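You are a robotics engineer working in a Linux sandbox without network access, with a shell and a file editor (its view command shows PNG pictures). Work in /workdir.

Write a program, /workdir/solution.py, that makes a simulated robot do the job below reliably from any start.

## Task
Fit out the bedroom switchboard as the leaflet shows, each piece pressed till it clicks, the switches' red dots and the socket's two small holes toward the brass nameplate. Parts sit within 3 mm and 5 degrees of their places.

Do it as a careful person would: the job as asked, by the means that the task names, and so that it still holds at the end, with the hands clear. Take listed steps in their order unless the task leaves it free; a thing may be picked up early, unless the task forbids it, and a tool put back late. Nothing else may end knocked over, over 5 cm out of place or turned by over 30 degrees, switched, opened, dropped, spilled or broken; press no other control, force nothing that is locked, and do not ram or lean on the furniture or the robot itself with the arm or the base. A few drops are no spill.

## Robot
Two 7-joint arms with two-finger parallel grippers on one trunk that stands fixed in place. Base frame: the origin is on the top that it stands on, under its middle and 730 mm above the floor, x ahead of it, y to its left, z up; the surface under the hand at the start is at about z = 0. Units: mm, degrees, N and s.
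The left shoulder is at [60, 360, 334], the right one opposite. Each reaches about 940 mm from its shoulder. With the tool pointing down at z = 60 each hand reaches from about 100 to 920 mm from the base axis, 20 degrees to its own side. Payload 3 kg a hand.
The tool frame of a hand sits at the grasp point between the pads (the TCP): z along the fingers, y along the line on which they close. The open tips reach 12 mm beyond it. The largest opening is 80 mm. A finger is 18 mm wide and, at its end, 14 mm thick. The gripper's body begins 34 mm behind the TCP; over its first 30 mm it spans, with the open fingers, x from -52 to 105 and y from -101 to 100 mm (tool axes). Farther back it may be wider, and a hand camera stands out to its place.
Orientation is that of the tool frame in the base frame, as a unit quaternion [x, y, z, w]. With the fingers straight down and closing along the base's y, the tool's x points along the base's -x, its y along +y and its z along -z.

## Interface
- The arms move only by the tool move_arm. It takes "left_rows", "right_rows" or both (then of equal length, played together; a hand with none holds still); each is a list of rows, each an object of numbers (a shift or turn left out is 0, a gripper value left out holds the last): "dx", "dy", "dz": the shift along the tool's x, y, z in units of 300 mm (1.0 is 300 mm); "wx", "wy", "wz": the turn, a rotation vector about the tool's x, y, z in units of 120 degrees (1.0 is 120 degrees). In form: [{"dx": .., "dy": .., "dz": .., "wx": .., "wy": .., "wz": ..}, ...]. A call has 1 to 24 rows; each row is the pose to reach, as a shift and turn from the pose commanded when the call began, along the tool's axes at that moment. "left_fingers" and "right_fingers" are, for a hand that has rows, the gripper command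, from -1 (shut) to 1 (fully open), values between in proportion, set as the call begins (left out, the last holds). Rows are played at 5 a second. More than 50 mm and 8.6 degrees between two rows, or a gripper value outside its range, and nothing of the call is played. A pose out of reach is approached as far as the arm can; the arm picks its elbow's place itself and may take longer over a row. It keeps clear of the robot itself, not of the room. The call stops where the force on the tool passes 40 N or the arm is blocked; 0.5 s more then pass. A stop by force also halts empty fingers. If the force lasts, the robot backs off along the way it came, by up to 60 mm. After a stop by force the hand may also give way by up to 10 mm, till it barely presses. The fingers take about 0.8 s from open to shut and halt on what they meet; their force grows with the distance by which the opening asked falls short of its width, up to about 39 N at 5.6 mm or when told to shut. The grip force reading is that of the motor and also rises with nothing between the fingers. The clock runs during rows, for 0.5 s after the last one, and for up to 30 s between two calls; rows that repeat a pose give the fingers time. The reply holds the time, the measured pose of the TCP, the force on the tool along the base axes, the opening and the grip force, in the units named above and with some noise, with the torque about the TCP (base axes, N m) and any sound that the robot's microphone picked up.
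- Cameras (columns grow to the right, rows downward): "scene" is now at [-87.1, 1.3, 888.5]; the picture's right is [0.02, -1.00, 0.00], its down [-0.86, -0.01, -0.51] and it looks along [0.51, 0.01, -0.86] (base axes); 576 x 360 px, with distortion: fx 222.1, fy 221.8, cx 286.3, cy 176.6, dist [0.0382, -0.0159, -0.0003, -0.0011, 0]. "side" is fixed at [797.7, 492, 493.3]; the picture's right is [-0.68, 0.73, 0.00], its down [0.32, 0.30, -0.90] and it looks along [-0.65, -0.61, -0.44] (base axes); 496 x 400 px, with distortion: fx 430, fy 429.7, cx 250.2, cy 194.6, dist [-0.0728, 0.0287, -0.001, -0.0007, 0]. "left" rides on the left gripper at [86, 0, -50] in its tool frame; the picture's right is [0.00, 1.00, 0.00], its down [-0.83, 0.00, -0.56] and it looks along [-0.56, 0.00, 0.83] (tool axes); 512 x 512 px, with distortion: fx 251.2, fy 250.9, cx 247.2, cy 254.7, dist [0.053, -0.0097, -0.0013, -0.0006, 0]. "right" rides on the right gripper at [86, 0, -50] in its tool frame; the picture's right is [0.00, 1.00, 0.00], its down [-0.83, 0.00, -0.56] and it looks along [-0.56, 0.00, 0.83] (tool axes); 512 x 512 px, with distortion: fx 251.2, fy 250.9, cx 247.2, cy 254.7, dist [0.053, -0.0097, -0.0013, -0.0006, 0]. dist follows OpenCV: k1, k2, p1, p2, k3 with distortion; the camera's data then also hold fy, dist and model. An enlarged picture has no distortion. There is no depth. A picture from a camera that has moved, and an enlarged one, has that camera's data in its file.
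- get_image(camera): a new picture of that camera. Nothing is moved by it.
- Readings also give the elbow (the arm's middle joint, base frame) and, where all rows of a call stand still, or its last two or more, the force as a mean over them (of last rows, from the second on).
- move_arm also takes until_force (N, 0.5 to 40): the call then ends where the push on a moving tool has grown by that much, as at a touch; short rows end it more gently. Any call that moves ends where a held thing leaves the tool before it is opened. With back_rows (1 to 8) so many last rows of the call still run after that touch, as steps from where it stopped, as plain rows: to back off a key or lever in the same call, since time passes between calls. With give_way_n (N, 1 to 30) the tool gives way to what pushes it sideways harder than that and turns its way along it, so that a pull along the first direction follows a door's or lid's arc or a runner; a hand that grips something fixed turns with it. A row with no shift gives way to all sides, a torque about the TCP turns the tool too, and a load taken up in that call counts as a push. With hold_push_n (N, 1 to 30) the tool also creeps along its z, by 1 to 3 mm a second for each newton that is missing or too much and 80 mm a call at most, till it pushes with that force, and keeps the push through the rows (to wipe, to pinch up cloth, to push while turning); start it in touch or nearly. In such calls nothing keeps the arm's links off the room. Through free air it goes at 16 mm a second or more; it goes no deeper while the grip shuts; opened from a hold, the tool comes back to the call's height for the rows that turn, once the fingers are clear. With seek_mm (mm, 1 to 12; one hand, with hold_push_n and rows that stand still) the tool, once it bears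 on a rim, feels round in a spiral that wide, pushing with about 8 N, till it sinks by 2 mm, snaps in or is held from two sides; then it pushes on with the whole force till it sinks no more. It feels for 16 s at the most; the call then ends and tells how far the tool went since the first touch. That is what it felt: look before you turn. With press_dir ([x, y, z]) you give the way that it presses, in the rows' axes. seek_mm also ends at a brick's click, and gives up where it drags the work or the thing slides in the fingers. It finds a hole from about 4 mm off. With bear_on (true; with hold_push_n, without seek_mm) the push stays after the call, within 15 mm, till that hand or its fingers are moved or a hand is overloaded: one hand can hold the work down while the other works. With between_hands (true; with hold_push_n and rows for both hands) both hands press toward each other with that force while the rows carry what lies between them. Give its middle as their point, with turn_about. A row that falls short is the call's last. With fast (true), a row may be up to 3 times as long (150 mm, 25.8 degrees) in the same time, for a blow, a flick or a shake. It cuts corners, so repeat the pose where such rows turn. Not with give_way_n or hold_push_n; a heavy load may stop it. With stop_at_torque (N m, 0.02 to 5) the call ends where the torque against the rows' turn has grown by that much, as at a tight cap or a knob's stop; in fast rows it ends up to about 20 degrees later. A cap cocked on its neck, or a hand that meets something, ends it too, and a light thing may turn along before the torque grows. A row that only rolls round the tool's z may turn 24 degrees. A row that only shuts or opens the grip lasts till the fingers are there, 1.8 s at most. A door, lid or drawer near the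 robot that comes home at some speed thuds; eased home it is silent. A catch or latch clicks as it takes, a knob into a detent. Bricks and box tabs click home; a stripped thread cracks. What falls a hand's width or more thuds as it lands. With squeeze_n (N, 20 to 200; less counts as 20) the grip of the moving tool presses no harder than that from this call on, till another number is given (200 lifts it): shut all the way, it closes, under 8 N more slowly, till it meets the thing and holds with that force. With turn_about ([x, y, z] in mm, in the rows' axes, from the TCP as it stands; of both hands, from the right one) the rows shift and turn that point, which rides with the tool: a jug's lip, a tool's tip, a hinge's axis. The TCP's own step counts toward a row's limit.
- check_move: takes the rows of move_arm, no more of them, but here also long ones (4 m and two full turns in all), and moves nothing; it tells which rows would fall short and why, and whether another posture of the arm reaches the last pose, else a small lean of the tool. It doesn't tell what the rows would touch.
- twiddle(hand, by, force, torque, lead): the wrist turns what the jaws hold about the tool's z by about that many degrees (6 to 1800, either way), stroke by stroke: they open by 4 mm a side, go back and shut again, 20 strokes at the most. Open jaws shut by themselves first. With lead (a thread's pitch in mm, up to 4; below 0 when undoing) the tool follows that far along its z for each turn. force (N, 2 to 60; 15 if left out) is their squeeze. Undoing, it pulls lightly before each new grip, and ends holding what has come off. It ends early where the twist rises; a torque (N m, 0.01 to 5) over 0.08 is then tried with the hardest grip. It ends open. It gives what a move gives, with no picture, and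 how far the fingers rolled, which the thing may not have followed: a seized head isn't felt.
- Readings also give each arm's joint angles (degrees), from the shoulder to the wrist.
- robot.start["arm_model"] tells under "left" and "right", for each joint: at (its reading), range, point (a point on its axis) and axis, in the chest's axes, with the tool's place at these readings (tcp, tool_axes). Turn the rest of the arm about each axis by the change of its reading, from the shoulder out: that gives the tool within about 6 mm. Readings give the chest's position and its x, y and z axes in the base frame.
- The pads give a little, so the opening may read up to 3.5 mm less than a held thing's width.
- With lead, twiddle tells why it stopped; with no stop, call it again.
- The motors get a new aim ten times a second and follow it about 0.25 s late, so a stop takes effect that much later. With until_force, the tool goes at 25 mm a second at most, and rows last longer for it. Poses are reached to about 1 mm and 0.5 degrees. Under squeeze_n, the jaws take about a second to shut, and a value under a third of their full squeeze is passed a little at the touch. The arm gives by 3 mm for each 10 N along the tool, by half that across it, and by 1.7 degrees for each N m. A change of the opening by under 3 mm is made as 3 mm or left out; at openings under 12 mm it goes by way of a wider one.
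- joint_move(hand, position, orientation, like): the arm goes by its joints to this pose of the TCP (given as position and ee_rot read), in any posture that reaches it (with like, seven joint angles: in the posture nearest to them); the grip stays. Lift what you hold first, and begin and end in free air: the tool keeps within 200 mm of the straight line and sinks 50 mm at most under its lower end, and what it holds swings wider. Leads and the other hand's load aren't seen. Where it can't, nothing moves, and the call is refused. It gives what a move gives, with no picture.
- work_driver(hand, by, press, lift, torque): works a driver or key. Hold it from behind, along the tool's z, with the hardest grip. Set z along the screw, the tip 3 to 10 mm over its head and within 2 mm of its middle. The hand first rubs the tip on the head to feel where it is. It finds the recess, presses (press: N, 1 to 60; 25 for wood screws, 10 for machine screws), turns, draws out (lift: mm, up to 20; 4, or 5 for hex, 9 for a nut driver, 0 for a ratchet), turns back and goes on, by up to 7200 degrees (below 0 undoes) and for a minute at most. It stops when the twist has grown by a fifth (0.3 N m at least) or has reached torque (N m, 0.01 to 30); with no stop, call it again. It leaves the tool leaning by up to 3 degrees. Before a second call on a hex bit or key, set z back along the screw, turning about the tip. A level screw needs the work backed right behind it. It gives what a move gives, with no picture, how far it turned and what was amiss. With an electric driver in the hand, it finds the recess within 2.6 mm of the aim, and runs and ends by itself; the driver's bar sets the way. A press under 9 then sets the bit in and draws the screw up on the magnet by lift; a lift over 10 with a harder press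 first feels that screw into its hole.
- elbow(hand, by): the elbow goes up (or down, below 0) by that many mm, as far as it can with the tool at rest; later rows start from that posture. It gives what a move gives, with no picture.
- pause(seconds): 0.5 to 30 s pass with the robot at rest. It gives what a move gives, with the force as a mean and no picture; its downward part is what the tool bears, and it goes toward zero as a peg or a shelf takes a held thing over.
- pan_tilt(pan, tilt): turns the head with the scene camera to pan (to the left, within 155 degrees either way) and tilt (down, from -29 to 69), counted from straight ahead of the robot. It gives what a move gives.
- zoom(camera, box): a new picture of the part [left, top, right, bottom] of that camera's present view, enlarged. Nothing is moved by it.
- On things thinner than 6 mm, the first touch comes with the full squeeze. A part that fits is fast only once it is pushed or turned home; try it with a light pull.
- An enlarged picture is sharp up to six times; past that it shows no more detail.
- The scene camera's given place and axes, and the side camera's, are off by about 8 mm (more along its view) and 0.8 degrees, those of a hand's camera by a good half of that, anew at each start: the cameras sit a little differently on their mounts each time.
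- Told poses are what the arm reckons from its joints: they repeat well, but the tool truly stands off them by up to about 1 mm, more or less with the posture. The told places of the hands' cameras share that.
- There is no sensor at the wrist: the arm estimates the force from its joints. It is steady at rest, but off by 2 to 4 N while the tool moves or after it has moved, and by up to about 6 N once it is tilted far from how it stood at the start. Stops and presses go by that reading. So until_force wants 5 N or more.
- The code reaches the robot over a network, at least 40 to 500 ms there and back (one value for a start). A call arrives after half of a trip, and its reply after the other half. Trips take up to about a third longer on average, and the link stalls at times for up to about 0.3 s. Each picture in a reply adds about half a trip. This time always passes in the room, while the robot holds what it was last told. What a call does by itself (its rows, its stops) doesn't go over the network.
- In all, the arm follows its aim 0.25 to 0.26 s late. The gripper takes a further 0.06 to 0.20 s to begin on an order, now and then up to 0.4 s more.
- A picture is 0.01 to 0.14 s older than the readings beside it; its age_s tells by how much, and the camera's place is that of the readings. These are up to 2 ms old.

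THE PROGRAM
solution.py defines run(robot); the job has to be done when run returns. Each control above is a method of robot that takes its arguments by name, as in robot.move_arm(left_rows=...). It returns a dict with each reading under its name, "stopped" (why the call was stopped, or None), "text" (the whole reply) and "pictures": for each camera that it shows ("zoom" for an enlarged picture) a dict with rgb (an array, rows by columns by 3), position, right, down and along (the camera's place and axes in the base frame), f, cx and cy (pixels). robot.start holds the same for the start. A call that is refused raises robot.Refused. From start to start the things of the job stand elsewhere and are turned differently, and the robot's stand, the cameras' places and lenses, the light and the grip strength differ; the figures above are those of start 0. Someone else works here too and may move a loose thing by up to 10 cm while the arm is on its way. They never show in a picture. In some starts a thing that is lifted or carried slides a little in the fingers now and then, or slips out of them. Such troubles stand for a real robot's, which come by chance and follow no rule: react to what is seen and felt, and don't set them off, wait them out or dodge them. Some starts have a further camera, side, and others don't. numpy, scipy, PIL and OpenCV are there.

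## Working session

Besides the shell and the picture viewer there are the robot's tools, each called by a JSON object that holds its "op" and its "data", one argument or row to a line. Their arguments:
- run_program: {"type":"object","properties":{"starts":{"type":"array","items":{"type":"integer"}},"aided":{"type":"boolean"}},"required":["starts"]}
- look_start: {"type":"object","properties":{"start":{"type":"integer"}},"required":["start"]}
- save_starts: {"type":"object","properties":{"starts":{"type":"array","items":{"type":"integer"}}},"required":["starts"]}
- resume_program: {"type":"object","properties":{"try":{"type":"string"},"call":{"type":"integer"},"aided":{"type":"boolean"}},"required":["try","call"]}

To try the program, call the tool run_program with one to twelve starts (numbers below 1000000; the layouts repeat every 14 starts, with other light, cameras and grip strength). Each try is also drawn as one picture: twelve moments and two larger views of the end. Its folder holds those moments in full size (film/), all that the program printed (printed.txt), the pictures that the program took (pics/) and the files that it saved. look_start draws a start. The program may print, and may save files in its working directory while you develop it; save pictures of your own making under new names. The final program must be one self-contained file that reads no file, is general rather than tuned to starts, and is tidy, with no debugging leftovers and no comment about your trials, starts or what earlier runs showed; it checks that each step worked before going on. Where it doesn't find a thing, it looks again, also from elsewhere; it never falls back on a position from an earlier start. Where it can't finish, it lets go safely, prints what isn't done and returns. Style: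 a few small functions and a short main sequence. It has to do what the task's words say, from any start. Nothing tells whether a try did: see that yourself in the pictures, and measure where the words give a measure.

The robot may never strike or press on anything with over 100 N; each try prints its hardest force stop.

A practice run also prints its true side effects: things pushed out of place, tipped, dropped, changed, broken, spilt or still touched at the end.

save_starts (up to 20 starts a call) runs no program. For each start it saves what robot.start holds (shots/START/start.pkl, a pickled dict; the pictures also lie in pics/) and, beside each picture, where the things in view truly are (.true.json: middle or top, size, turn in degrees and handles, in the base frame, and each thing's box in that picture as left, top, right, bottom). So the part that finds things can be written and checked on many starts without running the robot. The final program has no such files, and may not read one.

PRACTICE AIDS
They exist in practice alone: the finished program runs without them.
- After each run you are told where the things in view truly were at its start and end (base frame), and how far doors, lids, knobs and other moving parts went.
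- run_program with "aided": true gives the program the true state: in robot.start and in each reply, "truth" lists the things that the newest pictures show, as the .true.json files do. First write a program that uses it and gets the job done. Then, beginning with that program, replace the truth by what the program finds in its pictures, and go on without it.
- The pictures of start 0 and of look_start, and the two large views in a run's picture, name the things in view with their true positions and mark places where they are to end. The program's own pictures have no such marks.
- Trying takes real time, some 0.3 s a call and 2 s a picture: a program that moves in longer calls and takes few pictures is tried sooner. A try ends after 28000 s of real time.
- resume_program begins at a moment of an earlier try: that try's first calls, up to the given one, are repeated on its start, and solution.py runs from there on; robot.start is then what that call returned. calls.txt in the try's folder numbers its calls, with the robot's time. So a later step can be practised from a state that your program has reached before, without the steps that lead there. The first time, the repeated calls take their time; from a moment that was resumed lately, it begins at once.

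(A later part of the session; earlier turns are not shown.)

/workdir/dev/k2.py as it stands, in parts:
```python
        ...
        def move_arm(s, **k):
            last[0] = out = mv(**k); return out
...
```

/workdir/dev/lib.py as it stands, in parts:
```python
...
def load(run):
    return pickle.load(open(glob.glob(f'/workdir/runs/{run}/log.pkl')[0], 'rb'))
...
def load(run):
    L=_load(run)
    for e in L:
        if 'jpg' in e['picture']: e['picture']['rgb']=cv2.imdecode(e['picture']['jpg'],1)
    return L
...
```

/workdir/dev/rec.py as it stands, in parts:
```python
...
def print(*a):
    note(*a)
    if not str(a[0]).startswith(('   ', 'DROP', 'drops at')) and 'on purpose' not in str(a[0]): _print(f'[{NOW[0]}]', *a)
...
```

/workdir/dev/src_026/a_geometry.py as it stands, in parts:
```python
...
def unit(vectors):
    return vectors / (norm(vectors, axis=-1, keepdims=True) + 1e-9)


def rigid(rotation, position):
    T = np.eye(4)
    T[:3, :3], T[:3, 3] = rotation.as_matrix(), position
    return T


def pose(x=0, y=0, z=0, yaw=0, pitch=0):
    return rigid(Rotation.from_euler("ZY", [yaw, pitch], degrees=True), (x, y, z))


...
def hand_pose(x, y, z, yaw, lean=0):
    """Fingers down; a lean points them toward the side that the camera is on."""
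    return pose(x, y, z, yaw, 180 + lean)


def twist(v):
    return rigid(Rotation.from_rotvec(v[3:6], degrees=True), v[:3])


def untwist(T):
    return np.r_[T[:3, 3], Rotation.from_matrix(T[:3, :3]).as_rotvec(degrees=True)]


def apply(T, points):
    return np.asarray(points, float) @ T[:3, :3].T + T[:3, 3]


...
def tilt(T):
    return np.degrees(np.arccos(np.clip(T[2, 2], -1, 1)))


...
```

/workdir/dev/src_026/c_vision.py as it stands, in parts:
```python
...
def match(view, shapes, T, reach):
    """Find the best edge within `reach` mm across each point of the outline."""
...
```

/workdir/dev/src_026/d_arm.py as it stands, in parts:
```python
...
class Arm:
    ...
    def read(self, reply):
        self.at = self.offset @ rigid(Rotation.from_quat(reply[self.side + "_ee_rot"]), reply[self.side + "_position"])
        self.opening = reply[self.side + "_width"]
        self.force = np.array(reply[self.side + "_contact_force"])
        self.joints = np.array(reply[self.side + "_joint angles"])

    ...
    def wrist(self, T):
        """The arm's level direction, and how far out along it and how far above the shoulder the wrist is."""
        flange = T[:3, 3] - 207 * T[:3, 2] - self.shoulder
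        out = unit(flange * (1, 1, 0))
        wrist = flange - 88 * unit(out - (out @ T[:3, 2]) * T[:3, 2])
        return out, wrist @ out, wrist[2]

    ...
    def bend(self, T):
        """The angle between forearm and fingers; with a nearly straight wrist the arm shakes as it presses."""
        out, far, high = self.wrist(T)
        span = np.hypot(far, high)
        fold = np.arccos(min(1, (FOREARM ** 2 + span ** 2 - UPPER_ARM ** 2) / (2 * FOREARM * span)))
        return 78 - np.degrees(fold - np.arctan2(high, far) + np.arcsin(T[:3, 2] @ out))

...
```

```bash
cd /workdir && cat > dev/tips.py <<'E'
exec(open('/workdir/dev/lib.py').read())
import re
rows=[]
for d in sorted(glob.glob('runs/0[12]*/state.pkl')):
    if int(d[5:8])<18: continue
    ERR,SN=pickle.load(open(d,'rb')); cur=[]
    for e in ERR:
        if e['why']=='insert/press': cur.append(e)
        elif cur:
            s=[s for s in SN if s['call']<cur[0]['call']][-1]
            tip=apply(cur[-1]['at'],[(x,y,12) for x in (-9,9) for y in (-23,23)])[:,2].min()
            rows.append((s['done'],tip,tilt(cur[-1]['at']@pose(pitch=180)),max(c['force'][2] for c in cur),sum(not c['ok'] for c in cur),len(cur),d[5:16],cur[0]['call'])); cur=[]
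a=np.array([r[:6] for r in rows])
for name,m,base in (('modules',a[:,0]<7,52),('frame',a[:,0]==7,52),('knob',a[:,0]==8,64),('light',a[:,0]==9,64)):
    print(name,m.sum(),'clear',np.percentile(a[m,1]-base,[0,2,10,50,90,100]),'F',np.percentile(a[m,3],[10,50,90,100]),'n',np.percentile(a[m,5],[10,50,90,100]))
    for lo,hi in ((0,3),(3,10),(10,18),(18,60)):
        k=m&(a[:,2]>=lo)&(a[:,2]<hi)
        if k.any(): print('    lean',lo,k.sum(),np.percentile(a[k,1]-base,[0,10,50,90,100]))
for r in rows:
    if r[4]: print(np.array(r[:6]),r[6:])
E
python3 dev/tips.py
```

```text
modules 228 clear [ 0.88  1.58  1.8   2.51  3.63 22.05] F [12.1  16.   21.36 35.7 ] n [ 3.  5.  6. 10.]
    lean 0 159 [1.47 1.85 2.51 3.49 7.56]
    lean 3 57 [ 0.88  1.68  2.51  3.75 22.05]
    lean 10 5 [2.22 2.3  2.52 7.15 8.04]
    lean 18 7 [1.78 1.83 2.58 4.3  5.55]
frame 26 clear [-11.95  -8.25   0.99   1.53   2.46   6.5 ] F [15.45 17.95 26.6  33.2 ] n [4. 5. 6. 9.]
    lean 0 21 [-11.95   0.99   1.45   2.21   2.49]
    lean 3 3 [1.47 1.6  2.09 2.23 2.27]
    lean 18 2 [4.96 5.11 5.73 6.34 6.5 ]
knob 24 clear [0.95 1.26 1.69 2.26 3.21 3.47] F [15.56 19.4  24.07 26.5 ] n [3.3 5.  6.  7. ]
    lean 0 8 [0.95 1.52 2.11 2.75 3.12]
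    lean 10 3 [3.25 3.26 3.29 3.44 3.47]
    lean 18 13 [1.62 1.68 2.26 2.71 2.92]
light 21 clear [ 7.18  7.51  8.5   9.35 10.08 10.66] F [15.8 19.3 31.8 38.2] n [4. 5. 7. 9.]
    lean 0 12 [ 8.02  8.68  9.42 10.04 10.66]
    lean 3 8 [ 7.18  8.1   9.34 10.1  10.4 ]
    lean 18 1 [9.35 9.35 9.35 9.35 9.35]
[ 2.   74.05  3.53 35.7   1.    6.  ] ('018_start31', 121)
[ 9.   72.92  1.47 38.2   1.    9.  ] ('018_start34', 874)
[ 7.   53.16  0.49 14.    1.    4.  ] ('020_start40', 460)
[ 7.   47.45  0.16 29.6   1.    9.  ] ('020_start43', 628)
[ 9.   71.18  3.05 31.8   1.    3.  ] ('021_start47', 539)
[ 9.   72.02  1.15 32.8   1.    8.  ] ('021_start47', 604)
[ 7.   54.49  0.16 33.2   1.    4.  ] ('021_start55', 411)
[ 0.   54.51  7.29  2.5   1.    2.  ] ('026_start56', 75)
```

```bash
cd /workdir && cat > dev/exp1.py <<'E'
import numpy as np
from scipy.spatial.transform import Rotation
def run(robot):
    side='right'; s=robot.start
    R=Rotation.from_quat(s[side+'_ee_rot']).as_matrix()
    def show(tag,r): print(tag, r[side+'_position'], r[side+'_contact_force'], r[side+'_width'], r[side+'_joint angles'], r.get('stopped'), r.get('heard'))
    def up(*dzs, **k):
        rows=[dict(zip(('dx','dy','dz'),(R.T@[0,0,dz]/300).tolist())) for dz in dzs]
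        r=robot.move_arm(**{side+'_rows':rows},**k); show(str(dzs)+str(k),r); return r
    show('start',s)
    for k in range(12):
        r=up(-0.4,-0.8,-0.8)
        if r['stopped'] or r.get('heard') or r[side+'_contact_force'][2]>30: break
    up(0,0,0,0,0)
    up(4)
    up(0,0,0,0,0,right_fingers=0.475)
    up(5,10)
E
cp dev/exp1.py solution.py
```

```text
(no output)
```

{"op": "resume_program", "data": {
  "try": "026_start56",
  "call": 75,
  "aided": true
}}

```text
start 56: the program ran to its end; ended at 178 s after 5 calls; force stops 1, the hardest at 56 N; side effects: none; picture: runs/028_start56/film.png
truly, at the start (base frame, mm): empty switchboard middle [210.0, -84.0, 26.0], turned -91.0 degrees; indicator module middle [380.0, 245.0, 26.0], turned -90.0 degrees; bell module middle [210.0, 205.0, 26.0], turned -90.0 degrees; socket module middle [295.0, 255.0, 24.0], turned -90.0 degrees; regulator module middle [295.0, 155.0, 29.0], turned -90.0 degrees; switch module middle [210.0, 275.0, 27.0], turned -90.0 degrees; switch module middle [210.0, 135.0, 27.0], turned 90.0 degrees; switch module middle [380.0, 165.0, 27.0], turned -90.0 degrees; cover frame middle [306.0, -314.0, 21.0], turned 4.0 degrees; fan knob middle [253.0, -414.0, 17.0], turned -86.0 degrees; night light middle [398.0, -403.0, 45.0], turned -86.0 degrees; switchboard leaflet middle [557.0, -19.0, 133.0], turned -89.0 degrees; cover board middle [309.0, -359.0, 13.0], turned -86.0 degrees; module board middle [295.0, 205.0, 4.0], turned -90.0 degrees
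truly, at the end (base frame, mm): empty switchboard middle [210.0, -85.0, 26.0], turned -91.0 degrees; indicator module middle [380.0, 245.0, 26.0], turned -90.0 degrees; bell module middle [210.0, 205.0, 26.0], turned -90.0 degrees; socket module middle [210.0, -50.0, 48.0], turned -91.0 degrees; regulator module middle [295.0, 155.0, 29.0], turned -90.0 degrees; switch module middle [210.0, 275.0, 27.0], turned -90.0 degrees; switch module middle [210.0, 135.0, 27.0], turned 90.0 degrees; switch module middle [380.0, 165.0, 27.0], turned -90.0 degrees; cover frame middle [306.0, -314.0, 21.0], turned 4.0 degrees; fan knob middle [253.0, -414.0, 17.0], turned -86.0 degrees; night light middle [398.0, -403.0, 45.0], turned -86.0 degrees; module board middle [295.0, 205.0, 4.0], turned -90.0 degrees; cover board middle [309.0, -359.0, 13.0], turned -86.0 degrees; switchboard leaflet middle [557.0, -19.0, 133.0], turned -89.0 degrees
start [210.8, -47.9, 68.1] [0.1, 1.2, 2.5] 44.7 [2.9, 12.6, 54.7, 158.7, -36.0, 24.7, 2.4] None None
(-0.4, -0.8, -0.8){} [210.3, -48.1, 66.7] [-0.1, 0.2, -4.1] 44.7 [3.3, 12.9, 54.0, 158.7, -36.7, 24.4, 3.0] stopped in row 3 (right hand): the force on the tool passed its limit at 56 N (the readings are from after the stop); the commanded pose is now the measured one snap
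(0, 0, 0, 0, 0){} [210.3, -48.1, 66.7] [-1.5, 0.0, -3.4] 44.7 [3.3, 12.9, 54.0, 158.7, -36.6, 24.4, 2.9] None None
(4,){} [210.5, -48.6, 70.2] [1.0, 1.1, -7.3] 44.7 [1.9, 11.8, 55.8, 159.3, -34.6, 24.2, 1.4] None None
(0, 0, 0, 0, 0){'right_fingers': 0.475} [210.2, -48.5, 70.2] [0.9, 0.6, -0.8] 58.8 [2.2, 11.7, 55.7, 159.2, -34.8, 24.3, 1.7] None None
(5, 10){} [210.4, -47.5, 81.6] [0.2, 1.1, -1.3] 58.8 [-2.6, 8.2, 62.3, 160.1, -26.9, 24.8, -4.0] None None
```

```bash
cd /workdir && cat runs/02[2-5]_start55/printed.txt | cut -c1-200 | head -40; python3 - <<'E'
import pickle,numpy as np
np.set_printoptions(precision=3,suppress=True,linewidth=200)
s=pickle.load(open('shots/0/start.pkl','rb'))
for k,v in s['arm_model']['right'].items(): print(k,np.array(v))
E
```

```text
start 732.0 [221.2, 46.1, 65.2] [-1.8, 2.0, 9.2] [0.04, -0.05, -0.15] 59.3 37.0 None None
(1, 2, 2) 733.3 [221.4, 47.0, 64.5] [-9.4, 11.0, 33.2] [0.31, -1.09, 0.33] 59.3 37.0 snap None
(-3.1,) 735.0 [219.2, 46.3, 65.7] [0.8, 0.3, 1.5] [0.19, 0.07, -0.15] 59.3 36.9 pop stopped in row 1 (left hand): the force on the tool passed its limit at 147 N (the readings are from after the stop)
pause 736.2 [219.2, 46.4, 65.3] [-0.8, 1.8, 8.9] [0.12, -0.19, 0.12] 59.3 37.3 None None
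pause 737.4 [219.1, 46.7, 65.3] [-1.0, 3.3, 10.1] [0.15, 0.12, 0.05] 59.3 37.2 None None
pause 738.6 [219.2, 47.0, 65.6] [0.5, 0.1, -0.4] [0.03, 0.13, -0.01] 59.3 36.9 None None
start 732.0 [221.2, 46.1, 65.2] [0.775, 0.632, -0.006, 0.002] [-1.8, 2.0, 9.2] [0.04, -0.05, -0.15] 59.3 None 
(1, 2, 2) 733.3 [221.4, 47.0, 64.5] [0.773, 0.634, -0.003, 0.003] [-9.4, 11.0, 33.2] [0.31, -1.09, 0.33] 59.3 snap 
pause 735.0 [219.2, 46.3, 65.7] [0.773, 0.634, -0.001, 0.001] [0.8, 0.3, 1.5] [0.19, 0.07, -0.15] 59.3 pop stopped (left hand): the force on the tool passed its limit at 147 N (the readin
pause 736.2 [219.2, 46.4, 65.3] [0.773, 0.634, -0.002, 0.0] [-0.8, 1.8, 8.9] [0.12, -0.19, 0.12] 59.3 None 
pause 737.4 [219.1, 46.7, 65.3] [0.773, 0.634, -0.001, 0.001] [-1.0, 3.3, 10.1] [0.15, 0.12, 0.05] 59.3 None 
pause 738.6 [219.2, 47.2, 65.4] [0.773, 0.635, -0.001, 0.001] [0.5, 0.1, -0.4] [0.03, 0.13, -0.01] 59.3 None 
pause 739.8 [219.3, 46.9, 65.2] [0.773, 0.635, -0.002, 0.0] [-0.1, 0.7, 6.1] [0.17, -0.09, 0.13] 59.3 None 
pause 741.0 [219.2, 47.0, 65.1] [0.773, 0.634, -0.001, 0.001] [-2.4, 3.7, 11.5] [0.21, 0.0, -0.02] 59.3 None 
pause 742.1 [219.3, 47.1, 65.4] [0.773, 0.635, -0.001, 0.001] [-0.1, 0.5, -0.5] [0.12, 0.04, -0.1] 59.3 None 
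pause 743.4 [219.2, 47.2, 65.3] [0.773, 0.634, -0.001, 0.001] [-0.2, 0.4, 2.3] [0.28, 0.1, -0.08] 59.3 None 
start 732.0 [221.2, 46.1, 65.2] [-1.8, 2.0, 9.2] [0.04, -0.05, -0.15] 59.3 None 
pause 733.2 [221.2, 46.4, 65.6] [0.4, 0.7, 2.7] [-0.04, 0.13, -0.06] 59.3 None 
pause 734.4 [221.2, 46.1, 65.2] [-2.1, 1.9, 9.7] [0.22, -0.24, -0.19] 59.3 None 
pause 735.6 [221.2, 46.1, 65.4] [-2.1, 4.9, 14.1] [0.04, -0.03, -0.16] 59.3 None 
pause 736.8 [221.3, 46.3, 65.4] [-0.3, 1.2, 7.2] [0.15, -0.06, -0.13] 59.3 None 
(0.5, 1) 737.9 [221.4, 47.0, 64.6] [-4.2, 9.3, 17.6] [0.16, -0.5, -0.22] 59.3 snap 
pause 738.9 [220.3, 47.6, 65.3] [1.2, 0.6, -6.1] [0.33, 0.15, -0.04] 59.3 None stopped (left hand): the force on the tool passed its limit at 80 N (the reading
pause 741.4 [219.8, 47.1, 64.4] [-0.1, 0.4, -2.9] [0.3, 0.03, -0.26] 59.3 None 
pause 742.4 [219.5, 47.3, 64.3] [-1.6, 0.5, -6.3] [0.18, -0.18, -0.07] 59.3 None stopped (left hand): the force on the tool passed its limit at 43 N (the reading
pause 744.0 [219.4, 47.1, 64.6] [0.4, 1.2, -4.9] [-0.18, 0.29, -0.1] 59.3 None stopped (left hand): the force on the tool passed its limit at 43 N (the reading
pause 745.3 [218.9, 47.2, 64.6] [0.6, -0.4, -6.7] [0.14, 0.1, -0.07] 59.3 None stopped (left hand): the force on the tool passed its limit at 64 N (the reading
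pause 746.2 [218.7, 47.5, 64.4] [-7.3, 8.2, 19.8] [-0.21, -0.3, -0.01] 59.3 None stopped (left hand): the force on the tool passed its limit at 64 N (the reading
pause 747.7 [218.4, 47.8, 64.7] [0.8, 1.9, -6.8] [-0.07, -0.13, -0.08] 59.3 None stopped (left hand): the force on the tool passed its limit at 54 N (the reading
pause 748.4 [217.7, 47.5, 64.4] [-7.2, 9.0, 18.1] [-0.37, -0.36, 0.03] 59.3 None stopped (left hand): the force on the tool passed its limit at 55 N (the reading
pause 749.7 [217.0, 47.6, 64.4] [0.3, 1.7, -5.0] [-0.16, 0.04, 0.01] 59.3 None stopped (left hand): the force on the tool passed its limit at 49 N (the reading
pause 751.8 [215.8, 47.2, 64.5] [-7.0, 7.7, 24.8] [0.5, 0.01, 0.14] 59.3 None stopped (left hand): the force on the tool passed its limit at 53 N (the reading
start 732.0 [221.2, 46.1, 65.2] [-1.8, 2.0, 9.2] [16.4, 10.0, 38.1, 162.4, -30.6, 10.9, -17.4] 59.3 None 
(-3, -3) 733.1 [221.7, 46.8, 66.3] [0.7, 0.1, -0.8] [16.0, 9.8, 38.6, 162.4, -29.9, 11.1, -17.6] 59.3 None 
pause 734.3 [221.7, 46.8, 66.3] [0.8, 0.2, -0.7] [16.0, 9.8, 38.7, 162.4, -29.9, 11.1, -17.6] 59.3 None 
pause 735.5 [221.7, 46.8, 66.3] [0.8, 0.2, -0.7] [16.0, 9.8, 38.7, 162.4, -29.9, 11.1, -17.6] 59.3 None 
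pause 736.7 [221.7, 46.8, 66.3] [0.8, 0.2, -0.7] [16.0, 9.8, 38.7, 162.4, -29.9, 11.1, -17.6] 59.3 None 
pause 737.9 [221.7, 46.8, 66.3] [0.8, 0.2, -0.7] [16.0, 9.8, 38.7, 162.4, -29.9, 11.1, -17.6] 59.3 None 
(3, 3) 739.0 [221.3, 46.0, 65.7] [-1.5, 5.6, 14.9] [16.6, 10.0, 38.0, 162.3, -30.8, 11.0, -17.2] 59.3 None 
(0, 0, 0, 0) 741.6 [221.5, 46.3, 66.0] [0.9, 1.0, -0.2] [16.2, 9.8, 38.4, 162.4, -30.3, 11.0, -17.5] 74.3 None 
at [  5.12 -20.66   5.72 145.91   2.45  54.87   8.97]
range [[-164.  164.]
 [ -99.   99.]
 [-164.  164.]
 [   6.  174.]
 [-164.  164.]
 [ -33.  179.]
 [-209.  119.]]
point [[  60.  -360.     0. ]
 [  60.  -360.     0. ]
 [ -51.  -369.9  295.7]
 [  24.7 -354.9  324.7]
 [ 380.7 -294.7  169.9]
 [ 380.7 -294.7  169.9]
 [ 467.2 -280.9   62.6]]
axis [[ 0.     0.     1.   ]
 [-0.089  0.996  0.   ]
 [-0.351 -0.032  0.936]
 [-0.182  0.983 -0.035]
 [ 0.806  0.128 -0.578]
 [-0.157  0.988 -0.   ]
 [-0.003 -0.001 -1.   ]]
slides [False False False False False False False]
tcp [ 466.9 -281.   -37.4]
tool_axes [[-1.    -0.001  0.003]
 [-0.001  1.    -0.001]
 [-0.003 -0.001 -1.   ]]
```

```bash
cd /workdir && cat > dev/kin.py <<'E'
exec(open('/workdir/dev/lib.py').read())
import re
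S0=pickle.load(open('/workdir/shots/0/start.pkl','rb'))
def fk(side,q):
    m=S0['arm_model'][side]; T=np.eye(4); ax=[];pt=[]
    for a,p,at,v in zip(m['axis'],m['point'],m['at'],q):
        a=unit(np.array(a)); p=np.array(p)+(0,0,334); ax.append(T[:3,:3]@a); pt.append(apply(T,p))
        T=T@pose(*p)@twist(np.r_[0,0,0,a*(v-at)])@pose(*-p)
    E=rigid(Rotation.from_matrix(np.array(m['tool_axes']).T),np.array(m['tcp'])+(0,0,334)); T=T@E
    ax=np.array(ax);pt=np.array(pt)
    return T,np.vstack([np.cross(ax,T[:3,3]-pt).T/1000,ax.T]),pt
def ik(side,T,j3,j5):
    def f(q):
        g=untwist(inv(T)@fk(side,q)[0]); return np.r_[g[:3],5*g[3:],.5*(q[2]-j3),.1*(q[4]-j5)]
    out=T[:2,3]-(60,360 if side=='left' else -360); b=np.degrees(np.arctan2(out[1],out[0]))
    return min((least_squares(f,[b-j3,10,j3,150,j5,20,y]) for y in (-100,40)),key=lambda r:r.cost).x
def feats(side,q):
    T,Jc,pt=fk(side,q); C=Jc@np.diag(1/np.array([4500,4500,3500,3500,2000,2000,2000.]))@Jc.T
    K=np.linalg.inv(C[:3,:3])/1000; Kf=np.linalg.inv(C)[:3,:3]/1000
    W=Jc.copy(); W[3:]*=0.3
    return dict(smin=np.linalg.svd(W)[1][-1], kz=K[2,2], kmax=np.linalg.eigvalsh(K)[-1], kfmax=np.linalg.eigvalsh(Kf)[-1], kfz=Kf[2,2], cz=1/C[2,2]/1000, dq=np.degrees(norm(np.linalg.pinv(Jc)[:,2]))/1000)
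if __name__=='__main__':
    np.set_printoptions(precision=1)
    for side,q in (('left',[16.4,10,38.1,162.4,-30.6,10.9,-17.4]),('right',[2.9,12.6,54.7,158.7,-36,24.7,2.4]),('right',[10.6,12.7,49.6,157.3,-31.7,25.8,3.6])):
        print(fk(side,q)[0][:3,3],{k:round(v,3) for k,v in feats(side,q).items()})
    rows=[]
    for d in sorted(glob.glob('runs/02[016]*/state.pkl')):
        ERR,SN=pickle.load(open(d,'rb')); cur=[]
        moves=[(int(re.match(r'\[(\d+)',l).group(1)),re.findall(r'\[ *(-?\d+) +(-?\d+)\]',l)[-2:]) for l in open(d[:-9]+'trace.txt') if ' MOVE ' in l]
        for e in ERR:
            if e['why']=='insert/press': cur.append(e)
            elif cur:
                nxt=[m for m in moves if 0<m[0]-cur[-1]['call']<8]
                if nxt:
                    side=cur[-1]['side']; j3,j5=map(int,nxt[0][1][side=='right']); q=ik(side,cur[-1]['at'],j3,j5)
                    wob=max(norm((b['at']-a['at'])[:2,3]) for a,b in zip(cur,cur[1:])) if len(cur)>1 else 0
                    fz=[c['force'][2] for c in cur]; back=min(np.diff(fz[:-1])) if len(fz)>2 else 9
                    rows.append(dict(run=d[5:16],call=cur[0]['call'],side=side,q=q,wob=wob,back=back,stop=sum(not c['ok'] for c in cur),fz=np.array(fz),**feats(side,q)))
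                cur=[]
    pickle.dump(rows,open('/tmp/presses.pkl','wb'))
    for k in ('smin','kz','kmax','kfmax','kfz','cz','dq'): print(k,np.round(np.percentile([r[k] for r in rows],[0,5,25,50,75,95,100]),3).tolist())
E
python3 dev/kin.py
```

```text
[221.3  46.7  65.4] {'smin': np.float64(0.035), 'kz': np.float64(162.428), 'kmax': np.float64(199.001), 'kfmax': np.float64(1328.041), 'kfz': np.float64(1283.984), 'cz': np.float64(31.414), 'dq': np.float64(1.258)}
[210.7 -47.7  68.1] {'smin': np.float64(0.051), 'kz': np.float64(272.927), 'kmax': np.float64(319.97), 'kfmax': np.float64(919.935), 'kfz': np.float64(829.307), 'cz': np.float64(43.852), 'dq': np.float64(0.992)}
[203.3 -38.8  66.2] {'smin': np.float64(0.058), 'kz': np.float64(199.022), 'kmax': np.float64(234.644), 'kfmax': np.float64(648.556), 'kfz': np.float64(582.492), 'cz': np.float64(39.48), 'dq': np.float64(0.84)}
smin [0.002, 0.028, 0.077, 0.111, 0.13, 0.143, 0.161]
kz [15.372, 17.833, 21.55, 33.94, 111.111, 428.031, 921.943]
kmax [28.133, 29.624, 30.623, 44.836, 137.189, 491.197, 1041.119]
kfmax [75.058, 81.49, 112.035, 159.225, 268.053, 2650.115, 866582.622]
kfz [18.197, 20.274, 23.992, 46.325, 225.698, 2346.368, 23476.413]
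cz [9.725, 11.751, 15.01, 20.377, 29.498, 52.945, 107.332]
dq [0.131, 0.136, 0.149, 0.216, 0.496, 1.704, 5.285]
```

```bash
cd /workdir && python3 - <<'E'
import pickle,numpy as np
np.set_printoptions(precision=0,suppress=True,linewidth=200)
R=pickle.load(open('/tmp/presses.pkl','rb')); print(len(R))
for r in sorted(R,key=lambda r:-r['cz'])[:60]:
    print(r['run'][2:].replace('start',''),r['call'],r['side'][0],r['q'][1:6],f"cz{r['cz']:.0f} kz{r['kz']:.0f} kf{r['kfz']:.0f} w{r['wob']:.1f}",r['fz'],'STOP'*r['stop'])
print()
for r in R:
    if r['cz']<30 and (r['stop'] or r['wob']>1.2 or r['back']<-1): print(r['run'][2:].replace('start',''),r['call'],r['side'][0],r['q'][1:6],f"cz{r['cz']:.0f} kz{r['kz']:.0f} kf{r['kfz']:.0f} w{r['wob']:.1f}",r['fz'],'STOP'*r['stop'])
E
```

```text
233
1_51 428 r [ -6.  84. 165.  -7.  43.] cz107 kz331 kf6558 w0.4 [ 0.  4. 12. 17. 23.  1.] 
6_65 440 r [-15.  83. 170. -10.  35.] cz91 kz427 kf1970 w0.6 [ 2. 11. 20. 24.] 
6_64 382 r [ -7.  74. 168. -29.  36.] cz76 kz433 kf3373 w0.1 [18. 23.] 
1_50 471 r [ -6.  69. 168. -32.  37.] cz70 kz383 kf2314 w0.5 [ 2. 10. 16.  1.] 
6_59 335 r [ -9.  66. 170. -10.  31.] cz64 kz413 kf1684 w0.4 [ 1. 11. 18.] 
6_66 95 r [ -6. 113. 168.   6.  18.] cz60 kz922 kf5271 w0.4 [ 8. 12.] 
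6_62 77 r [  4.  61. 167. -28.  19.] cz55 kz641 kf4052 w0.0 [-5.] 
1_48 77 r [  4.  60. 167. -30.  18.] cz55 kz604 kf3734 w0.5 [ 7. 18.  4.] 
0_41 94 r [-15. 118. 163.  54.  17.] cz55 kz578 kf1736 w0.3 [ 7. 17.  2.] 
6_63 74 r [ 16.  64. 159. -47.  27.] cz54 kz437 kf943 w0.8 [14.  6.] 
6_56 75 r [ 21.  67. 157. -51.  31.] cz54 kz402 kf693 w0.7 [ 2. -5.] STOP
6_62 412 r [ -1.  19. 166. -15.  45.] cz53 kz116 kf154 w0.3 [ 2.  7. 15. 16.] 
6_59 68 r [ 18.  65. 158. -49.  29.] cz53 kz401 kf786 w0.0 [7.] 
1_52 136 r [ -2. 117. 167.  -6.  21.] cz52 kz507 kf2216 w0.1 [ 7. 14.  6.] 
1_55 162 l [ 20.  63. 160. -61.  20.] cz52 kz446 kf939 w0.6 [ 3. 12. 24.  1.] 
1_48 349 r [ -2.  15. 166. -15.  44.] cz51 kz115 kf145 w0.2 [ 6. 11. 20. 24.  4.] 
0_42 65 r [ 16.  60. 161. -54.  18.] cz50 kz445 kf1245 w0.6 [ 5. 15. 24.  5.] 
0_43 266 l [  7. -56. 168.  35.  10.] cz49 kz483 kf5785 w0.3 [13. 19. 13. 18. -3.] 
1_51 74 r [ 18.  61. 160. -56.  19.] cz49 kz407 kf1010 w0.2 [11. 15.  8.] 
0_43 92 r [ 10.  56. 165. -41.  12.] cz49 kz443 kf3223 w0.5 [11. 18.  3.] 
6_61 505 r [ -1.  20. 165. -21.  44.] cz48 kz115 kf164 w0.5 [-3.  2.  9. 16.] 
6_67 69 r [ 27.  68. 154. -56.  37.] cz48 kz266 kf387 w0.4 [-1. 10.] 
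6_64 67 r [ 32.  71. 153. -62.  41.] cz47 kz235 kf309 w0.4 [16.  8.] 
6_56 352 r [ -0.   7. 165. -20.  45.] cz46 kz101 kf119 w0.4 [ 0.  3. 10. 14.] 
1_49 114 r [ 11.  57. 164. -40.  14.] cz45 kz430 kf2485 w0.4 [ 9. 15.  1.] 
1_53 253 r [  8.  52. 166. -35.  11.] cz45 kz358 kf3292 w0.4 [ 6. 20.  9.  2. -4.] 
1_55 411 l [ 15.  55. 160. -48.  16.] cz44 kz331 kf1218 w2.2 [ 0.  9. 33.  2.] STOP
6_65 81 r [ 15.  55. 157. -36.  27.] cz44 kz249 kf653 w0.3 [10. 16. 19.] 
6_60 74 r [-39. 107. 154.  63.  42.] cz44 kz203 kf236 w0.4 [ 2.  9. 15.] 
0_41 402 r [ 32.  68. 155. -69.  32.] cz43 kz267 kf352 w0.4 [ 5. 14. 10. 10. -4.] 
1_52 236 l [ 12.  53. 162. -43.  15.] cz43 kz314 kf1562 w0.1 [ 9. 18. 16. 13.  3.] 
6_60 624 r [ -2.  21. 167. -36.  40.] cz43 kz134 kf233 w0.6 [ 1.  9. 16. 19.] 
1_53 96 r [ 15.  53. 159. -47.  17.] cz41 kz273 kf1009 w0.9 [ 2.  9. 14. -1.] 
1_45 570 r [ -4.  17. 169. -26.  34.] cz39 kz139 kf233 w0.4 [ 1.  8. 16. 20.  1.] 
6_64 195 r [ 24.  58. 150. -48.  34.] cz38 kz177 kf320 w0.4 [ 8. 13. 10. 11.] 
0_40 460 l [ 12.  47. 162. -40.  13.] cz38 kz225 kf1380 w1.1 [-0.  9. 14. -5.] STOP
6_62 354 r [  2.  16. 163. -26.  36.] cz36 kz107 kf166 w0.4 [ 1.  8. 16. 17.] 
6_66 269 r [ 18.  54. 152. -39.  30.] cz36 kz176 kf394 w0.2 [ 9. 12. 12. 11.] 
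6_62 192 r [  7.  40. 162. -28.  21.] cz35 kz176 kf686 w0.1 [ 5. 13.  9. 10.] 
1_44 106 r [  7.  41. 166. -28.   9.] cz35 kz211 kf2589 w0.7 [ 4. 14. 24.  2.] 
1_54 98 r [  7.  41. 166. -26.  10.] cz35 kz208 kf2395 w0.6 [ 5. 17. 13. -5.] 
1_47 79 r [ 52.  72. 144. 101. -50.] cz35 kz49 kf94 w0.7 [ 9. 20. 25.  3.] 
6_57 90 r [  6.  39. 163. -17.  21.] cz35 kz166 kf621 w0.2 [1. 7.] 
0_41 119 l [-52.   0. 277.  -6. -50.] cz34 kz41 kf45 w0.2 [ 9. 13. 10. 13. 15.  2.] 
6_65 179 r [ 34.  64. 145. -56.  42.] cz33 kz135 kf186 w0.3 [ 5. 12. 11. 10.] 
6_60 311 r [-46. 109. 148.  65.  47.] cz33 kz121 kf138 w0.1 [ 5. 12. 10. 10.] 
0_40 179 l [-51.  12. 276. -14. -47.] cz32 kz42 kf46 w0.4 [ 5. 12. 12. 12. -2.] 
1_55 294 l [-51.  16. 276. -17. -47.] cz32 kz42 kf46 w0.3 [ 5. 13. 17. 10. -4.] 
0_41 188 l [-51.  -8. 276.   9. -47.] cz32 kz41 kf44 w0.1 [ 4. 10. 10. 18. 12. -2.] 
1_49 291 l [ 15.  45. 157. -39.  16.] cz31 kz169 kf711 w0.4 [ 8. 12. 10.  9. -4.] 
0_40 89 r [ 70.  79. 159. -93.  67.] cz31 kz79 kf89 w0.4 [ 2. 10.  0.] 
1_50 245 r [ 23.  53. 150. -50.  25.] cz31 kz162 kf349 w0.1 [ 4. 12. 11. 18. 11. -3.] 
6_58 90 r [ 76.  80. 155. -88.  79.] cz31 kz60 kf65 w0.6 [10. 12.] 
6_61 299 l [ 23.  54. 145. -40.  39.] cz31 kz115 kf206 w0.2 [ 2.  9.  8. 10.] 
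0_40 432 r [ 12.  41. 159. -33.  14.] cz30 kz160 kf858 w0.2 [ 5. 13. 16. 14.  2.] 
6_57 233 r [ 42.  69. 144. -63.  49.] cz30 kz106 kf129 w0.4 [ 3. 10. 15.  7.] 
1_55 384 l [ 24.  53. 149. -51.  25.] cz30 kz154 kf324 w0.4 [ 3. 10.  9. 10. 14.  0.] 
6_66 66 r [ 43.  67. 147. -63.  38.] cz30 kz129 kf155 w0.3 [ 4.  9. 17. 21.] 
1_52 64 r [ 43.  69. 147. -73.  41.] cz29 kz126 kf153 w0.6 [ 3. 16. 17.  4.] 
1_55 193 r [  6.  29. 167. -17.   9.] cz29 kz141 kf1421 w0.7 [ 2. 13. 19. -6.] 

0_40 110 r [ 43.  59. 132. -63.  42.] cz18 kz67 kf86 w0.4 [ 6. 10. 12. 18. 12.  1.] 
0_40 154 l [-60.  15. 292. -17. -54.] cz21 kz30 kf32 w0.3 [ 4. 10. 15. 13. 16. 18.  2.] 
0_42 120 l [-57.   0. 289.   0. -52.] cz23 kz32 kf33 w0.3 [ 6. 11. 15. 11. 11.  1.] 
0_42 161 l [-74.  31. 314. -33. -67.] cz15 kz21 kf23 w0.3 [ 1.  4.  4.  8. 12. 14. 12. 18. 19. -1.] 
0_42 236 l [132.  63. 272. -44. 108.] cz14 kz18 kf48 w0.2 [ 6. 10. 14. 11. 12.  0.] 
0_43 116 r [ 61.  70. 125. -69.  65.] cz16 kz40 kf43 w0.2 [ 7. 13. 14. 18. 16. -0.] 
0_43 160 l [  82. -107.  260. -265.   73.] cz22 kz48 kf59 w0.2 [ 6. 13. 16. 14. 17.  4.] 
0_43 408 r [  8.  14. 162. -10.  11.] cz21 kz88 kf249 w0.2 [ 5. 12. 16. 11. -0.] 
1_44 130 r [ 27.  36. 135. -36.  27.] cz15 kz58 kf106 w0.2 [ 8. 13. 14. 20. 15.  0.] 
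1_44 292 r [ 19.   3. 141.  -2.  21.] cz13 kz45 kf48 w0.4 [ 6. 11. 14. 18. 16. 16.  3.] 
1_45 313 l [-70.  -9. 313.   9. -63.] cz14 kz22 kf24 w0.2 [ 5. 10. 11. 16. 13. 16.  1.] 
1_45 341 l [-58. -10. 291.  10. -53.] cz22 kz31 kf33 w0.4 [ 6.  9. 13. 11. 11.  0.] 
1_45 385 l [-66.   8. 306.  -8. -59.] cz16 kz24 kf25 w0.1 [11.  8.  8.  8.] 
1_45 487 l [-73.  16. 317. -16. -65.] cz13 kz21 kf22 w0.4 [ 5. 10. 12. 10. 11.  0.] 
1_46 235 r [ 17.  41. 151. -37.  19.] cz25 kz115 kf368 w0.5 [ 7. 12. 15. 11. 12. -0.] 
1_46 308 l [ 14.  38. 156. -31.  16.] cz26 kz122 kf508 w0.3 [ 4. 11. 17.  8. -4.] 
1_46 356 l [134.  63. 269. -43. 110.] cz15 kz18 kf54 w0.2 [ 8. 14. 16. 10.  1.] 
1_46 402 l [-73.  17. 317. -17. -66.] cz14 kz21 kf23 w0.1 [13. 17. 13. 13.] 
1_47 272 r [ 12.  25. 155. -20.  15.] cz21 kz86 kf290 w0.4 [ 7. 12. 10. 10.  1.] 
1_47 312 l [-76.  38. 314. -40. -68.] cz15 kz21 kf23 w0.3 [ 4. 10. 14. 12. 13.  2.] 
1_47 337 l [-73.  53. 292. -57. -66.] cz22 kz29 kf31 w0.2 [ 4. 12. 10. 14. 15.  3.] 
1_47 385 l [ 75. 136. 308.  47. -68.] cz17 kz23 kf24 w0.2 [ 4. 10. 13. 20. 12. -0.] 
1_47 434 l [-75.  13. 322. -13. -69.] cz13 kz20 kf22 w0.2 [ 7. 11. 15. 12. 12.  2.] 
1_48 130 l [  83. -107.  265. -264.   73.] cz19 kz41 kf50 w0.4 [10. 10.  9.  9.] 
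1_48 155 l [-103.   25.  369.  -28. -108.] cz11 kz15 kf62 w0.4 [12. 10.  9.  9.] 
1_48 182 l [ 19.  33. 145. -30.  22.] cz19 kz74 kf181 w0.1 [11.  8.  8.  8.] 
1_48 209 l [-71.  27. 313. -28. -60.] cz13 kz22 kf22 w0.2 [ 5. 10. 12. 10. 10.  0.] 
1_48 252 l [-91.  71. 335. -73. -81.] cz13 kz17 kf18 w0.2 [ 3.  8. 10.  8.  8. -2.] 
1_49 336 l [-84.  64. 313. -67. -75.] cz16 kz21 kf21 w0.3 [ 5.  9.  9.  8. -1.] 
1_49 366 l [ 12.  25. 155. -19.  15.] cz20 kz83 kf266 w0.4 [ 2.  9. 13.  8. -4.] 
1_49 414 l [-76.  48. 307. -51. -68.] cz17 kz23 kf24 w0.2 [ 6. 11. 14.  9.  1.] 
1_49 461 l [ 85. 119. 321.  64. -77.] cz15 kz19 kf20 w0.2 [ 6. 11. 12. 17. 13. -2.] 
1_50 292 l [-71.  19. 313. -20. -65.] cz15 kz22 kf24 w0.1 [12. 15. 11. 14.  8.] 
1_50 320 l [ 12.  24. 155. -21.  16.] cz20 kz84 kf264 w0.2 [12. 10. 13. 10.] 
1_50 368 l [-67.   3. 307.  -3. -61.] cz16 kz24 kf25 w0.4 [ 4.  9. 12. 17. 11. 16. -0.] 
1_50 415 l [-74. -14. 319.  14. -67.] cz13 kz20 kf22 w0.3 [ 4.  9. 13. 10. 10. -4.] 
1_51 176 l [-70.  17. 311. -18. -64.] cz15 kz22 kf24 w0.3 [ 4.  9. 14. 12. 14. 16.  2.] 
1_51 205 l [-60.  19. 291. -20. -54.] cz22 kz30 kf33 w0.5 [ 8. 12. 14. 10. 13. -0.] 
1_51 249 l [-74.  47. 304. -50. -67.] cz18 kz24 kf25 w0.2 [ 3. 10. 16. 13. 16.  1.] 
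1_51 341 l [-76.  36. 317. -38. -69.] cz14 kz21 kf22 w0.2 [ 3.  9. 12. 18. 12. -2.] 
1_52 164 r [ 22.  33. 143. -31.  22.] cz17 kz68 kf160 w0.4 [ 5. 11. 13. 20. 16. -2.] 
1_52 207 l [ 20.  41. 148. -39.  21.] cz23 kz100 kf270 w0.2 [ 5. 12. 10. 11. 15. -2.] 
1_52 284 l [ 15.  33. 152. -28.  17.] cz22 kz94 kf322 w0.2 [ 5. 11. 15. 21. 16. -1.] 
1_52 330 l [-73.  44. 303. -46. -66.] cz18 kz24 kf26 w0.3 [ 5. 11. 16. 13. 14. -2.] 
1_53 149 l [-57. -20. 285.  22. -52.] cz25 kz34 kf37 w0.2 [ 8. 13. 16. 10. -1.] 
1_53 194 l [-69. -14. 310.  14. -62.] cz15 kz23 kf24 w0.3 [ 5. 10. 12. 18. 13. -2.] 
1_53 223 l [-59. -17. 290.  18. -54.] cz22 kz31 kf33 w0.3 [ 7. 13. 15. 20. 11.  0.] 
1_54 122 r [ 27.  37. 135. -37.  27.] cz16 kz60 kf112 w0.3 [ 4.  9. 13.  8.  1.] 
1_54 164 l [ 13.  28. 154. -23.  16.] cz21 kz89 kf313 w0.3 [ 5. 11. 16. 12. 14.  2.] 
1_54 279 r [ 19.   4. 142.  -4.  20.] cz13 kz46 kf51 w0.4 [ 3.  8. 12. 10. 11. -2.] 
1_54 552 r [ 11.  35. 156. -24.  25.] cz28 kz111 kf298 w0.3 [ 2. 10. 12. 16. 11. -4.] 
1_55 221 r [ 46.  60. 127. -56.  52.] cz18 kz53 kf64 w0.3 [ 4. 10. 12. 12. 10. -3.] 
1_55 265 l [-60.  22. 290. -23. -55.] cz22 kz31 kf33 w0.3 [ 3.  9. 14. 11. 10. -4.] 
1_55 338 l [ 10.  26. 159. -20.  12.] cz23 kz100 kf463 w0.4 [ 7. 11. 16. 10. 14.  1.] 
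6_56 131 l [-61.   0. 295.  -3. -59.] cz22 kz29 kf31 w0.2 [ 5. 10. 13. 19. 13. 16.] 
6_56 204 l [ 16.  36. 148. -28.  28.] cz23 kz85 kf184 w0.2 [ 8. 14. 11. 18. 15.] 
6_56 293 l [-76.  26. 322. -27. -69.] cz13 kz20 kf22 w0.3 [ 6. 11. 12. 17. 13. 17.] 
6_57 166 l [-63.  13. 296. -17. -62.] cz21 kz28 kf31 w0.2 [ 5. 11. 15. 14. 13.] 
6_57 277 l [-71.  38. 300. -43. -69.] cz20 kz26 kf29 w0.3 [ 5. 11. 16. 13. 14.] 
6_58 115 r [ 25.  30. 135. -30.  26.] cz14 kz52 kf94 w0.4 [ 2.  7. 10. 15. 12.  8.] 
6_58 162 l [-64.  15. 297. -19. -63.] cz21 kz27 kf30 w0.4 [ 4. 11. 13. 19. 14. 16.] 
6_58 192 r [-41. 120. 135.  62.  40.] cz20 kz79 kf102 w0.3 [ 4. 10. 14. 10. 12.] 
6_58 237 l [-62.  19. 293. -24. -62.] cz23 kz29 kf33 w0.4 [ 7. 13. 17. 14. 16.] 
6_59 163 l [-79.  52. 311. -55. -71.] cz16 kz22 kf23 w0.4 [ 3.  9. 11. 10. 13.] 
6_60 244 r [ 15.  31. 149. -24.  27.] cz21 kz78 kf163 w0.1 [13. 10.  9.] 
6_60 283 l [-73.  37. 310. -39. -66.] cz16 kz23 kf24 w0.5 [ 6. 10. 12.  8. 11.] 
6_60 464 l [-66.  -7. 305.   7. -60.] cz16 kz24 kf26 w0.4 [ 5. 11. 13. 10. 10.] 
6_61 273 l [-77.  40. 315. -43. -69.] cz15 kz21 kf23 w0.6 [ 3.  8. 13. 11. 15. 16.] 
6_61 345 l [128.  66. 273. -49. 107.] cz14 kz18 kf45 w0.3 [ 6. 10. 14. 10. 14.] 
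6_61 453 l [-82.  50. 322. -53. -75.] cz14 kz19 kf21 w0.4 [ 3.  8. 12.  9. 10.] 
6_62 162 l [-112.   35.  388.  -40. -117.] cz11 kz15 kf23476 w0.1 [ 5. 10. 12. 10. 11.] 
6_62 224 l [-69.  11. 313. -10. -58.] cz13 kz22 kf23 w0.3 [ 6. 11. 13. 12. 11.] 
6_62 324 l [-87.  51. 336. -52. -78.] cz12 kz17 kf19 w0.2 [ 2.  7. 12.  9.  8.] 
6_63 156 r [ 13.  30. 151. -25.  28.] cz23 kz84 kf178 w0.5 [ 6. 11. 14. 19. 14. 19.] 
6_63 202 l [-82.  56. 315. -59. -73.] cz16 kz21 kf22 w0.4 [13. 11. 11.] 
6_63 224 l [-81.  62. 298. -65. -77.] cz22 kz25 kf27 w0.3 [ 8. 12.  9.  9.] 
6_63 271 l [-75.  41. 309. -44. -67.] cz16 kz23 kf24 w0.2 [ 6. 12. 15. 21. 15. 20.] 
6_63 320 l [-79.  37. 323. -38. -72.] cz13 kz19 kf21 w0.2 [ 7. 11. 15. 12. 12.] 
6_64 239 l [ 22.  34. 142. -34.  23.] cz17 kz68 kf153 w0.3 [ 5. 11. 14. 12. 12.] 
6_64 288 l [-76.  31. 319. -33. -69.] cz14 kz20 kf22 w0.1 [ 8. 13. 16. 14. 13.] 
6_65 236 l [-84.  35. 328. -40. -86.] cz15 kz19 kf23 w0.1 [ 8. 11. 15.  9. 13.] 
6_66 225 r [ 23.  44. 145. -42.  24.] cz22 kz97 kf221 w0.4 [ 5. 11. 16. 12. 14.] 
6_66 313 l [-73.  45. 303. -47. -66.] cz18 kz24 kf26 w0.3 [11. 10. 12. 15.] 
6_67 122 l [-64. -32. 291.  29. -61.] cz24 kz31 kf34 w0.2 [ 8. 12. 10.  8.] 
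6_67 217 l [-70.  18. 311. -19. -63.] cz15 kz22 kf24 w0.4 [13. 11. 11.] 
6_67 242 r [ 14.  33. 151. -24.  27.] cz24 kz89 kf199 w0.4 [ 4. 11. 14. 11. 12.] 
6_67 282 l [-73.  43. 304. -46. -66.] cz17 kz24 kf26 w0.2 [ 7. 12. 16. 12. 13.] 
6_67 328 l [-77.  38. 316. -40. -69.] cz15 kz21 kf22 w0.2 [ 4. 10. 13. 18. 13. 17.] 
```

```bash
cd /workdir && cat > /tmp/k2.py <<'E'
__name__='x'; exec(open('/workdir/dev/kin.py').read())
np.set_printoptions(precision=0,linewidth=200)
r=_R(); r.start=S0; arm=Arm(r,'right')
def ik2(T,j3):
    def f(q):
        g=untwist(inv(T)@fk('right',q)[0]); return np.r_[g[:3],5*g[3:],.5*(q[2]-j3)]
    return least_squares(f,[-j3*.8,10,j3,150,-j3*.5,25,0],bounds=([-164,-99,-164,6,-164,-33,-209],[164,99,164,179,164,179,119])).x
print('r lean: far bend | kz at J3=0,30,55 | J2 J4 J6')
for R in (260,300,330,360,390,420,460):
  for lean in (0,-7.5,-15,-22.5,-30):
    T=hand_pose(60+R,-360,66,0,-lean)
    out,far,high=arm.wrist(T)
    if far<215: continue
    qs=[ik2(T,j) for j in (0,30,55)]
    print(R,f'{np.degrees(np.arcsin(T[:3,2]@out)):.0f}: {far:.0f} {arm.bend(T):.0f} |',np.array([feats('right',q)['kmax'] for q in qs]),np.array([feats('right',q)['cz'] for q in qs]),qs[0][[1,3,5]],qs[2][[1,3,5]])
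E
python3 /tmp/k2.py
```

```text
r lean: far bend | kz at J3=0,30,55 | J2 J4 J6
260 -15: 229 26 | [154. 212. 438.] [40. 47. 66.] [ -1. 170.  25.] [ -2. 170.  26.]
260 -22: 258 35 | [119. 159. 301.] [43. 52. 80.] [  2. 165.  35.] [  3. 165.  35.]
260 -30: 287 44 | [ 93. 119. 201.] [46. 57. 93.] [  5. 160.  44.] [ 10. 160.  45.]
300 -7: 240 17 | [138. 192. 483.] [29. 35. 51.] [  2. 168.  17.] [  4. 168.  18.]
300 -15: 269 28 | [114. 154. 336.] [32. 38. 59.] [  4. 163.  28.] [  7. 163.  29.]
300 -22: 298 38 | [ 91. 119. 219.] [34. 41. 67.] [  6. 158.  38.] [ 12. 158.  39.]
300 -30: 327 47 | [ 73.  92. 144.] [35. 44. 72.] [ 10. 153.  47.] [ 18. 152.  50.]
330 0: 242 8 | [127. 181. 477.] [24. 30. 50.] [  5. 167.   8.] [ 11. 164.  13.]
330 -7: 270 19 | [114. 156. 383.] [25. 31. 48.] [  5. 163.  19.] [ 10. 162.  22.]
330 -15: 299 30 | [ 95. 125. 255.] [27. 33. 52.] [  7. 158.  30.] [ 13. 157.  32.]
330 -22: 328 40 | [ 77.  98. 167.] [28. 35. 56.] [  9. 153.  40.] [ 18. 152.  43.]
330 -30: 357 50 | [ 63.  77. 112.] [30. 37. 57.] [ 13. 148.  50.] [ 24. 146.  54.]
360 0: 272 10 | [108. 152. 348.] [21. 26. 43.] [  8. 162.  10.] [ 17. 159.  18.]
360 -7: 300 22 | [ 96. 129. 278.] [22. 27. 43.] [  8. 158.  22.] [ 17. 156.  26.]
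360 -15: 329 32 | [ 81. 104. 189.] [23. 28. 44.] [ 10. 153.  32.] [ 19. 151.  37.]
360 -22: 358 42 | [ 67.  83. 127.] [24. 30. 46.] [ 13. 147.  42.] [ 24. 146.  47.]
360 -30: 387 52 | [55. 66. 88.] [25. 31. 44.] [ 16. 142.  52.] [ 30. 140.  58.]
390 0: 302 13 | [ 94. 129. 254.] [18. 23. 36.] [ 10. 157.  13.] [ 22. 153.  23.]
390 -7: 330 24 | [ 83. 109. 201.] [19. 23. 36.] [ 11. 152.  24.] [ 22. 150.  31.]
390 -15: 359 35 | [ 70.  88. 141.] [20. 24. 37.] [ 13. 147.  35.] [ 25. 145.  41.]
390 -22: 388 45 | [59. 71. 99.] [21. 25. 37.] [ 16. 142.  45.] [ 29. 140.  51.]
390 -30: 417 55 | [49. 57. 71.] [22. 26. 35.] [ 19. 136.  54.] [ 35. 134.  62.]
420 0: 332 15 | [ 84. 111. 190.] [16. 20. 30.] [ 13. 152.  15.] [ 27. 147.  27.]
420 -7: 360 26 | [ 73.  93. 150.] [16. 20. 30.] [ 14. 147.  26.] [ 28. 144.  35.]
420 -15: 389 37 | [ 62.  76. 109.] [17. 21. 30.] [ 16. 142.  37.] [ 31. 139.  45.]
420 -22: 418 47 | [53. 62. 79.] [18. 22. 29.] [ 19. 136.  47.] [ 35. 134.  56.]
420 -30: 447 57 | [45. 51. 59.] [19. 22. 28.] [ 23. 130.  57.] [ 40. 128.  66.]
460 0: 372 18 | [ 73.  93. 136.] [13. 17. 23.] [ 17. 144.  18.] [ 33. 140.  33.]
460 -7: 400 30 | [ 64.  78. 108.] [14. 17. 23.] [ 19. 139.  30.] [ 34. 136.  41.]
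460 -15: 429 40 | [55. 64. 81.] [15. 18. 23.] [ 21. 134.  40.] [ 37. 131.  51.]
460 -22: 458 51 | [47. 53. 62.] [15. 18. 22.] [ 24. 128.  51.] [ 41. 126.  61.]
460 -30: 487 61 | [40. 44. 48.] [16. 18. 21.] [ 27. 122.  61.] [ 46. 119.  71.]
```

```bash
cd /workdir && cat dev/plan_test.py | head -50; ls shots | tr '\n' ' '
```

```text
exec(open('/workdir/dev/lib.py').read())
import json
class R: pass
for s in (eval(sys.argv[1]) if len(sys.argv)>1 else range(14)):
    r=R(); r.start=pickle.load(open(f'shots/{s}/start.pkl','rb')); job=Job(r)
    things={}
    for f in glob.glob(f'shots/{s}/pics/*.true.json'):
        d=json.load(open(f)); d=d if isinstance(d,list) else d.get('things',d)
        for t in d: things[t['name'],tuple(t['centre'])]=t
    for t in things.values():
        T=pose(*t['centre'][:2],t['foot_top_z'][0],t['yaw']); k=NAMES.get(t['name'])
        if k=='board': job.board=T
        elif k: job.loose.append(Piece(k,T))
        elif t['name'] in('module board','cover board'): job.ground=relief(job.ground,[Shape(block(*t['size'][:2],0,8),MAT).moved(T)])
    line=f'{s} n={len(job.loose)}:'; t0=time.time()
    while job.done<10:
        try: piece,grip,place=job.next_move()
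        except Setback as e:
            line+=f' FAIL({e})'; job.loose=[p for p in job.loose if p.kind!=STEPS[job.done][0]]; job.done+=1; continue
        W=piece.pose@grip.tool; lean=np.degrees(np.arcsin(W[2,0]))
        line+=f" {piece.kind[:3]}{'' if place.is_seat else '~'}:{grip.arm.side[0].upper()}{'n' if grip.width<25 else ''}{lean+0.01:.0f}"+(f"x{grip.tool[0,3]:.0f}" if piece.kind=='frame' else '')+(f">b{grip.arm.bend(place.pose@grip.tool):.0f}" if place.is_seat else '')
        if place.is_seat: job.loose.remove(piece); job.done+=1
        else: piece.pose=place.pose
    print(line,f'{time.time()-t0:.0f}s',flush=True)
0 1 10 11 12 13 2 3 4 5 6 7 8 9 
```

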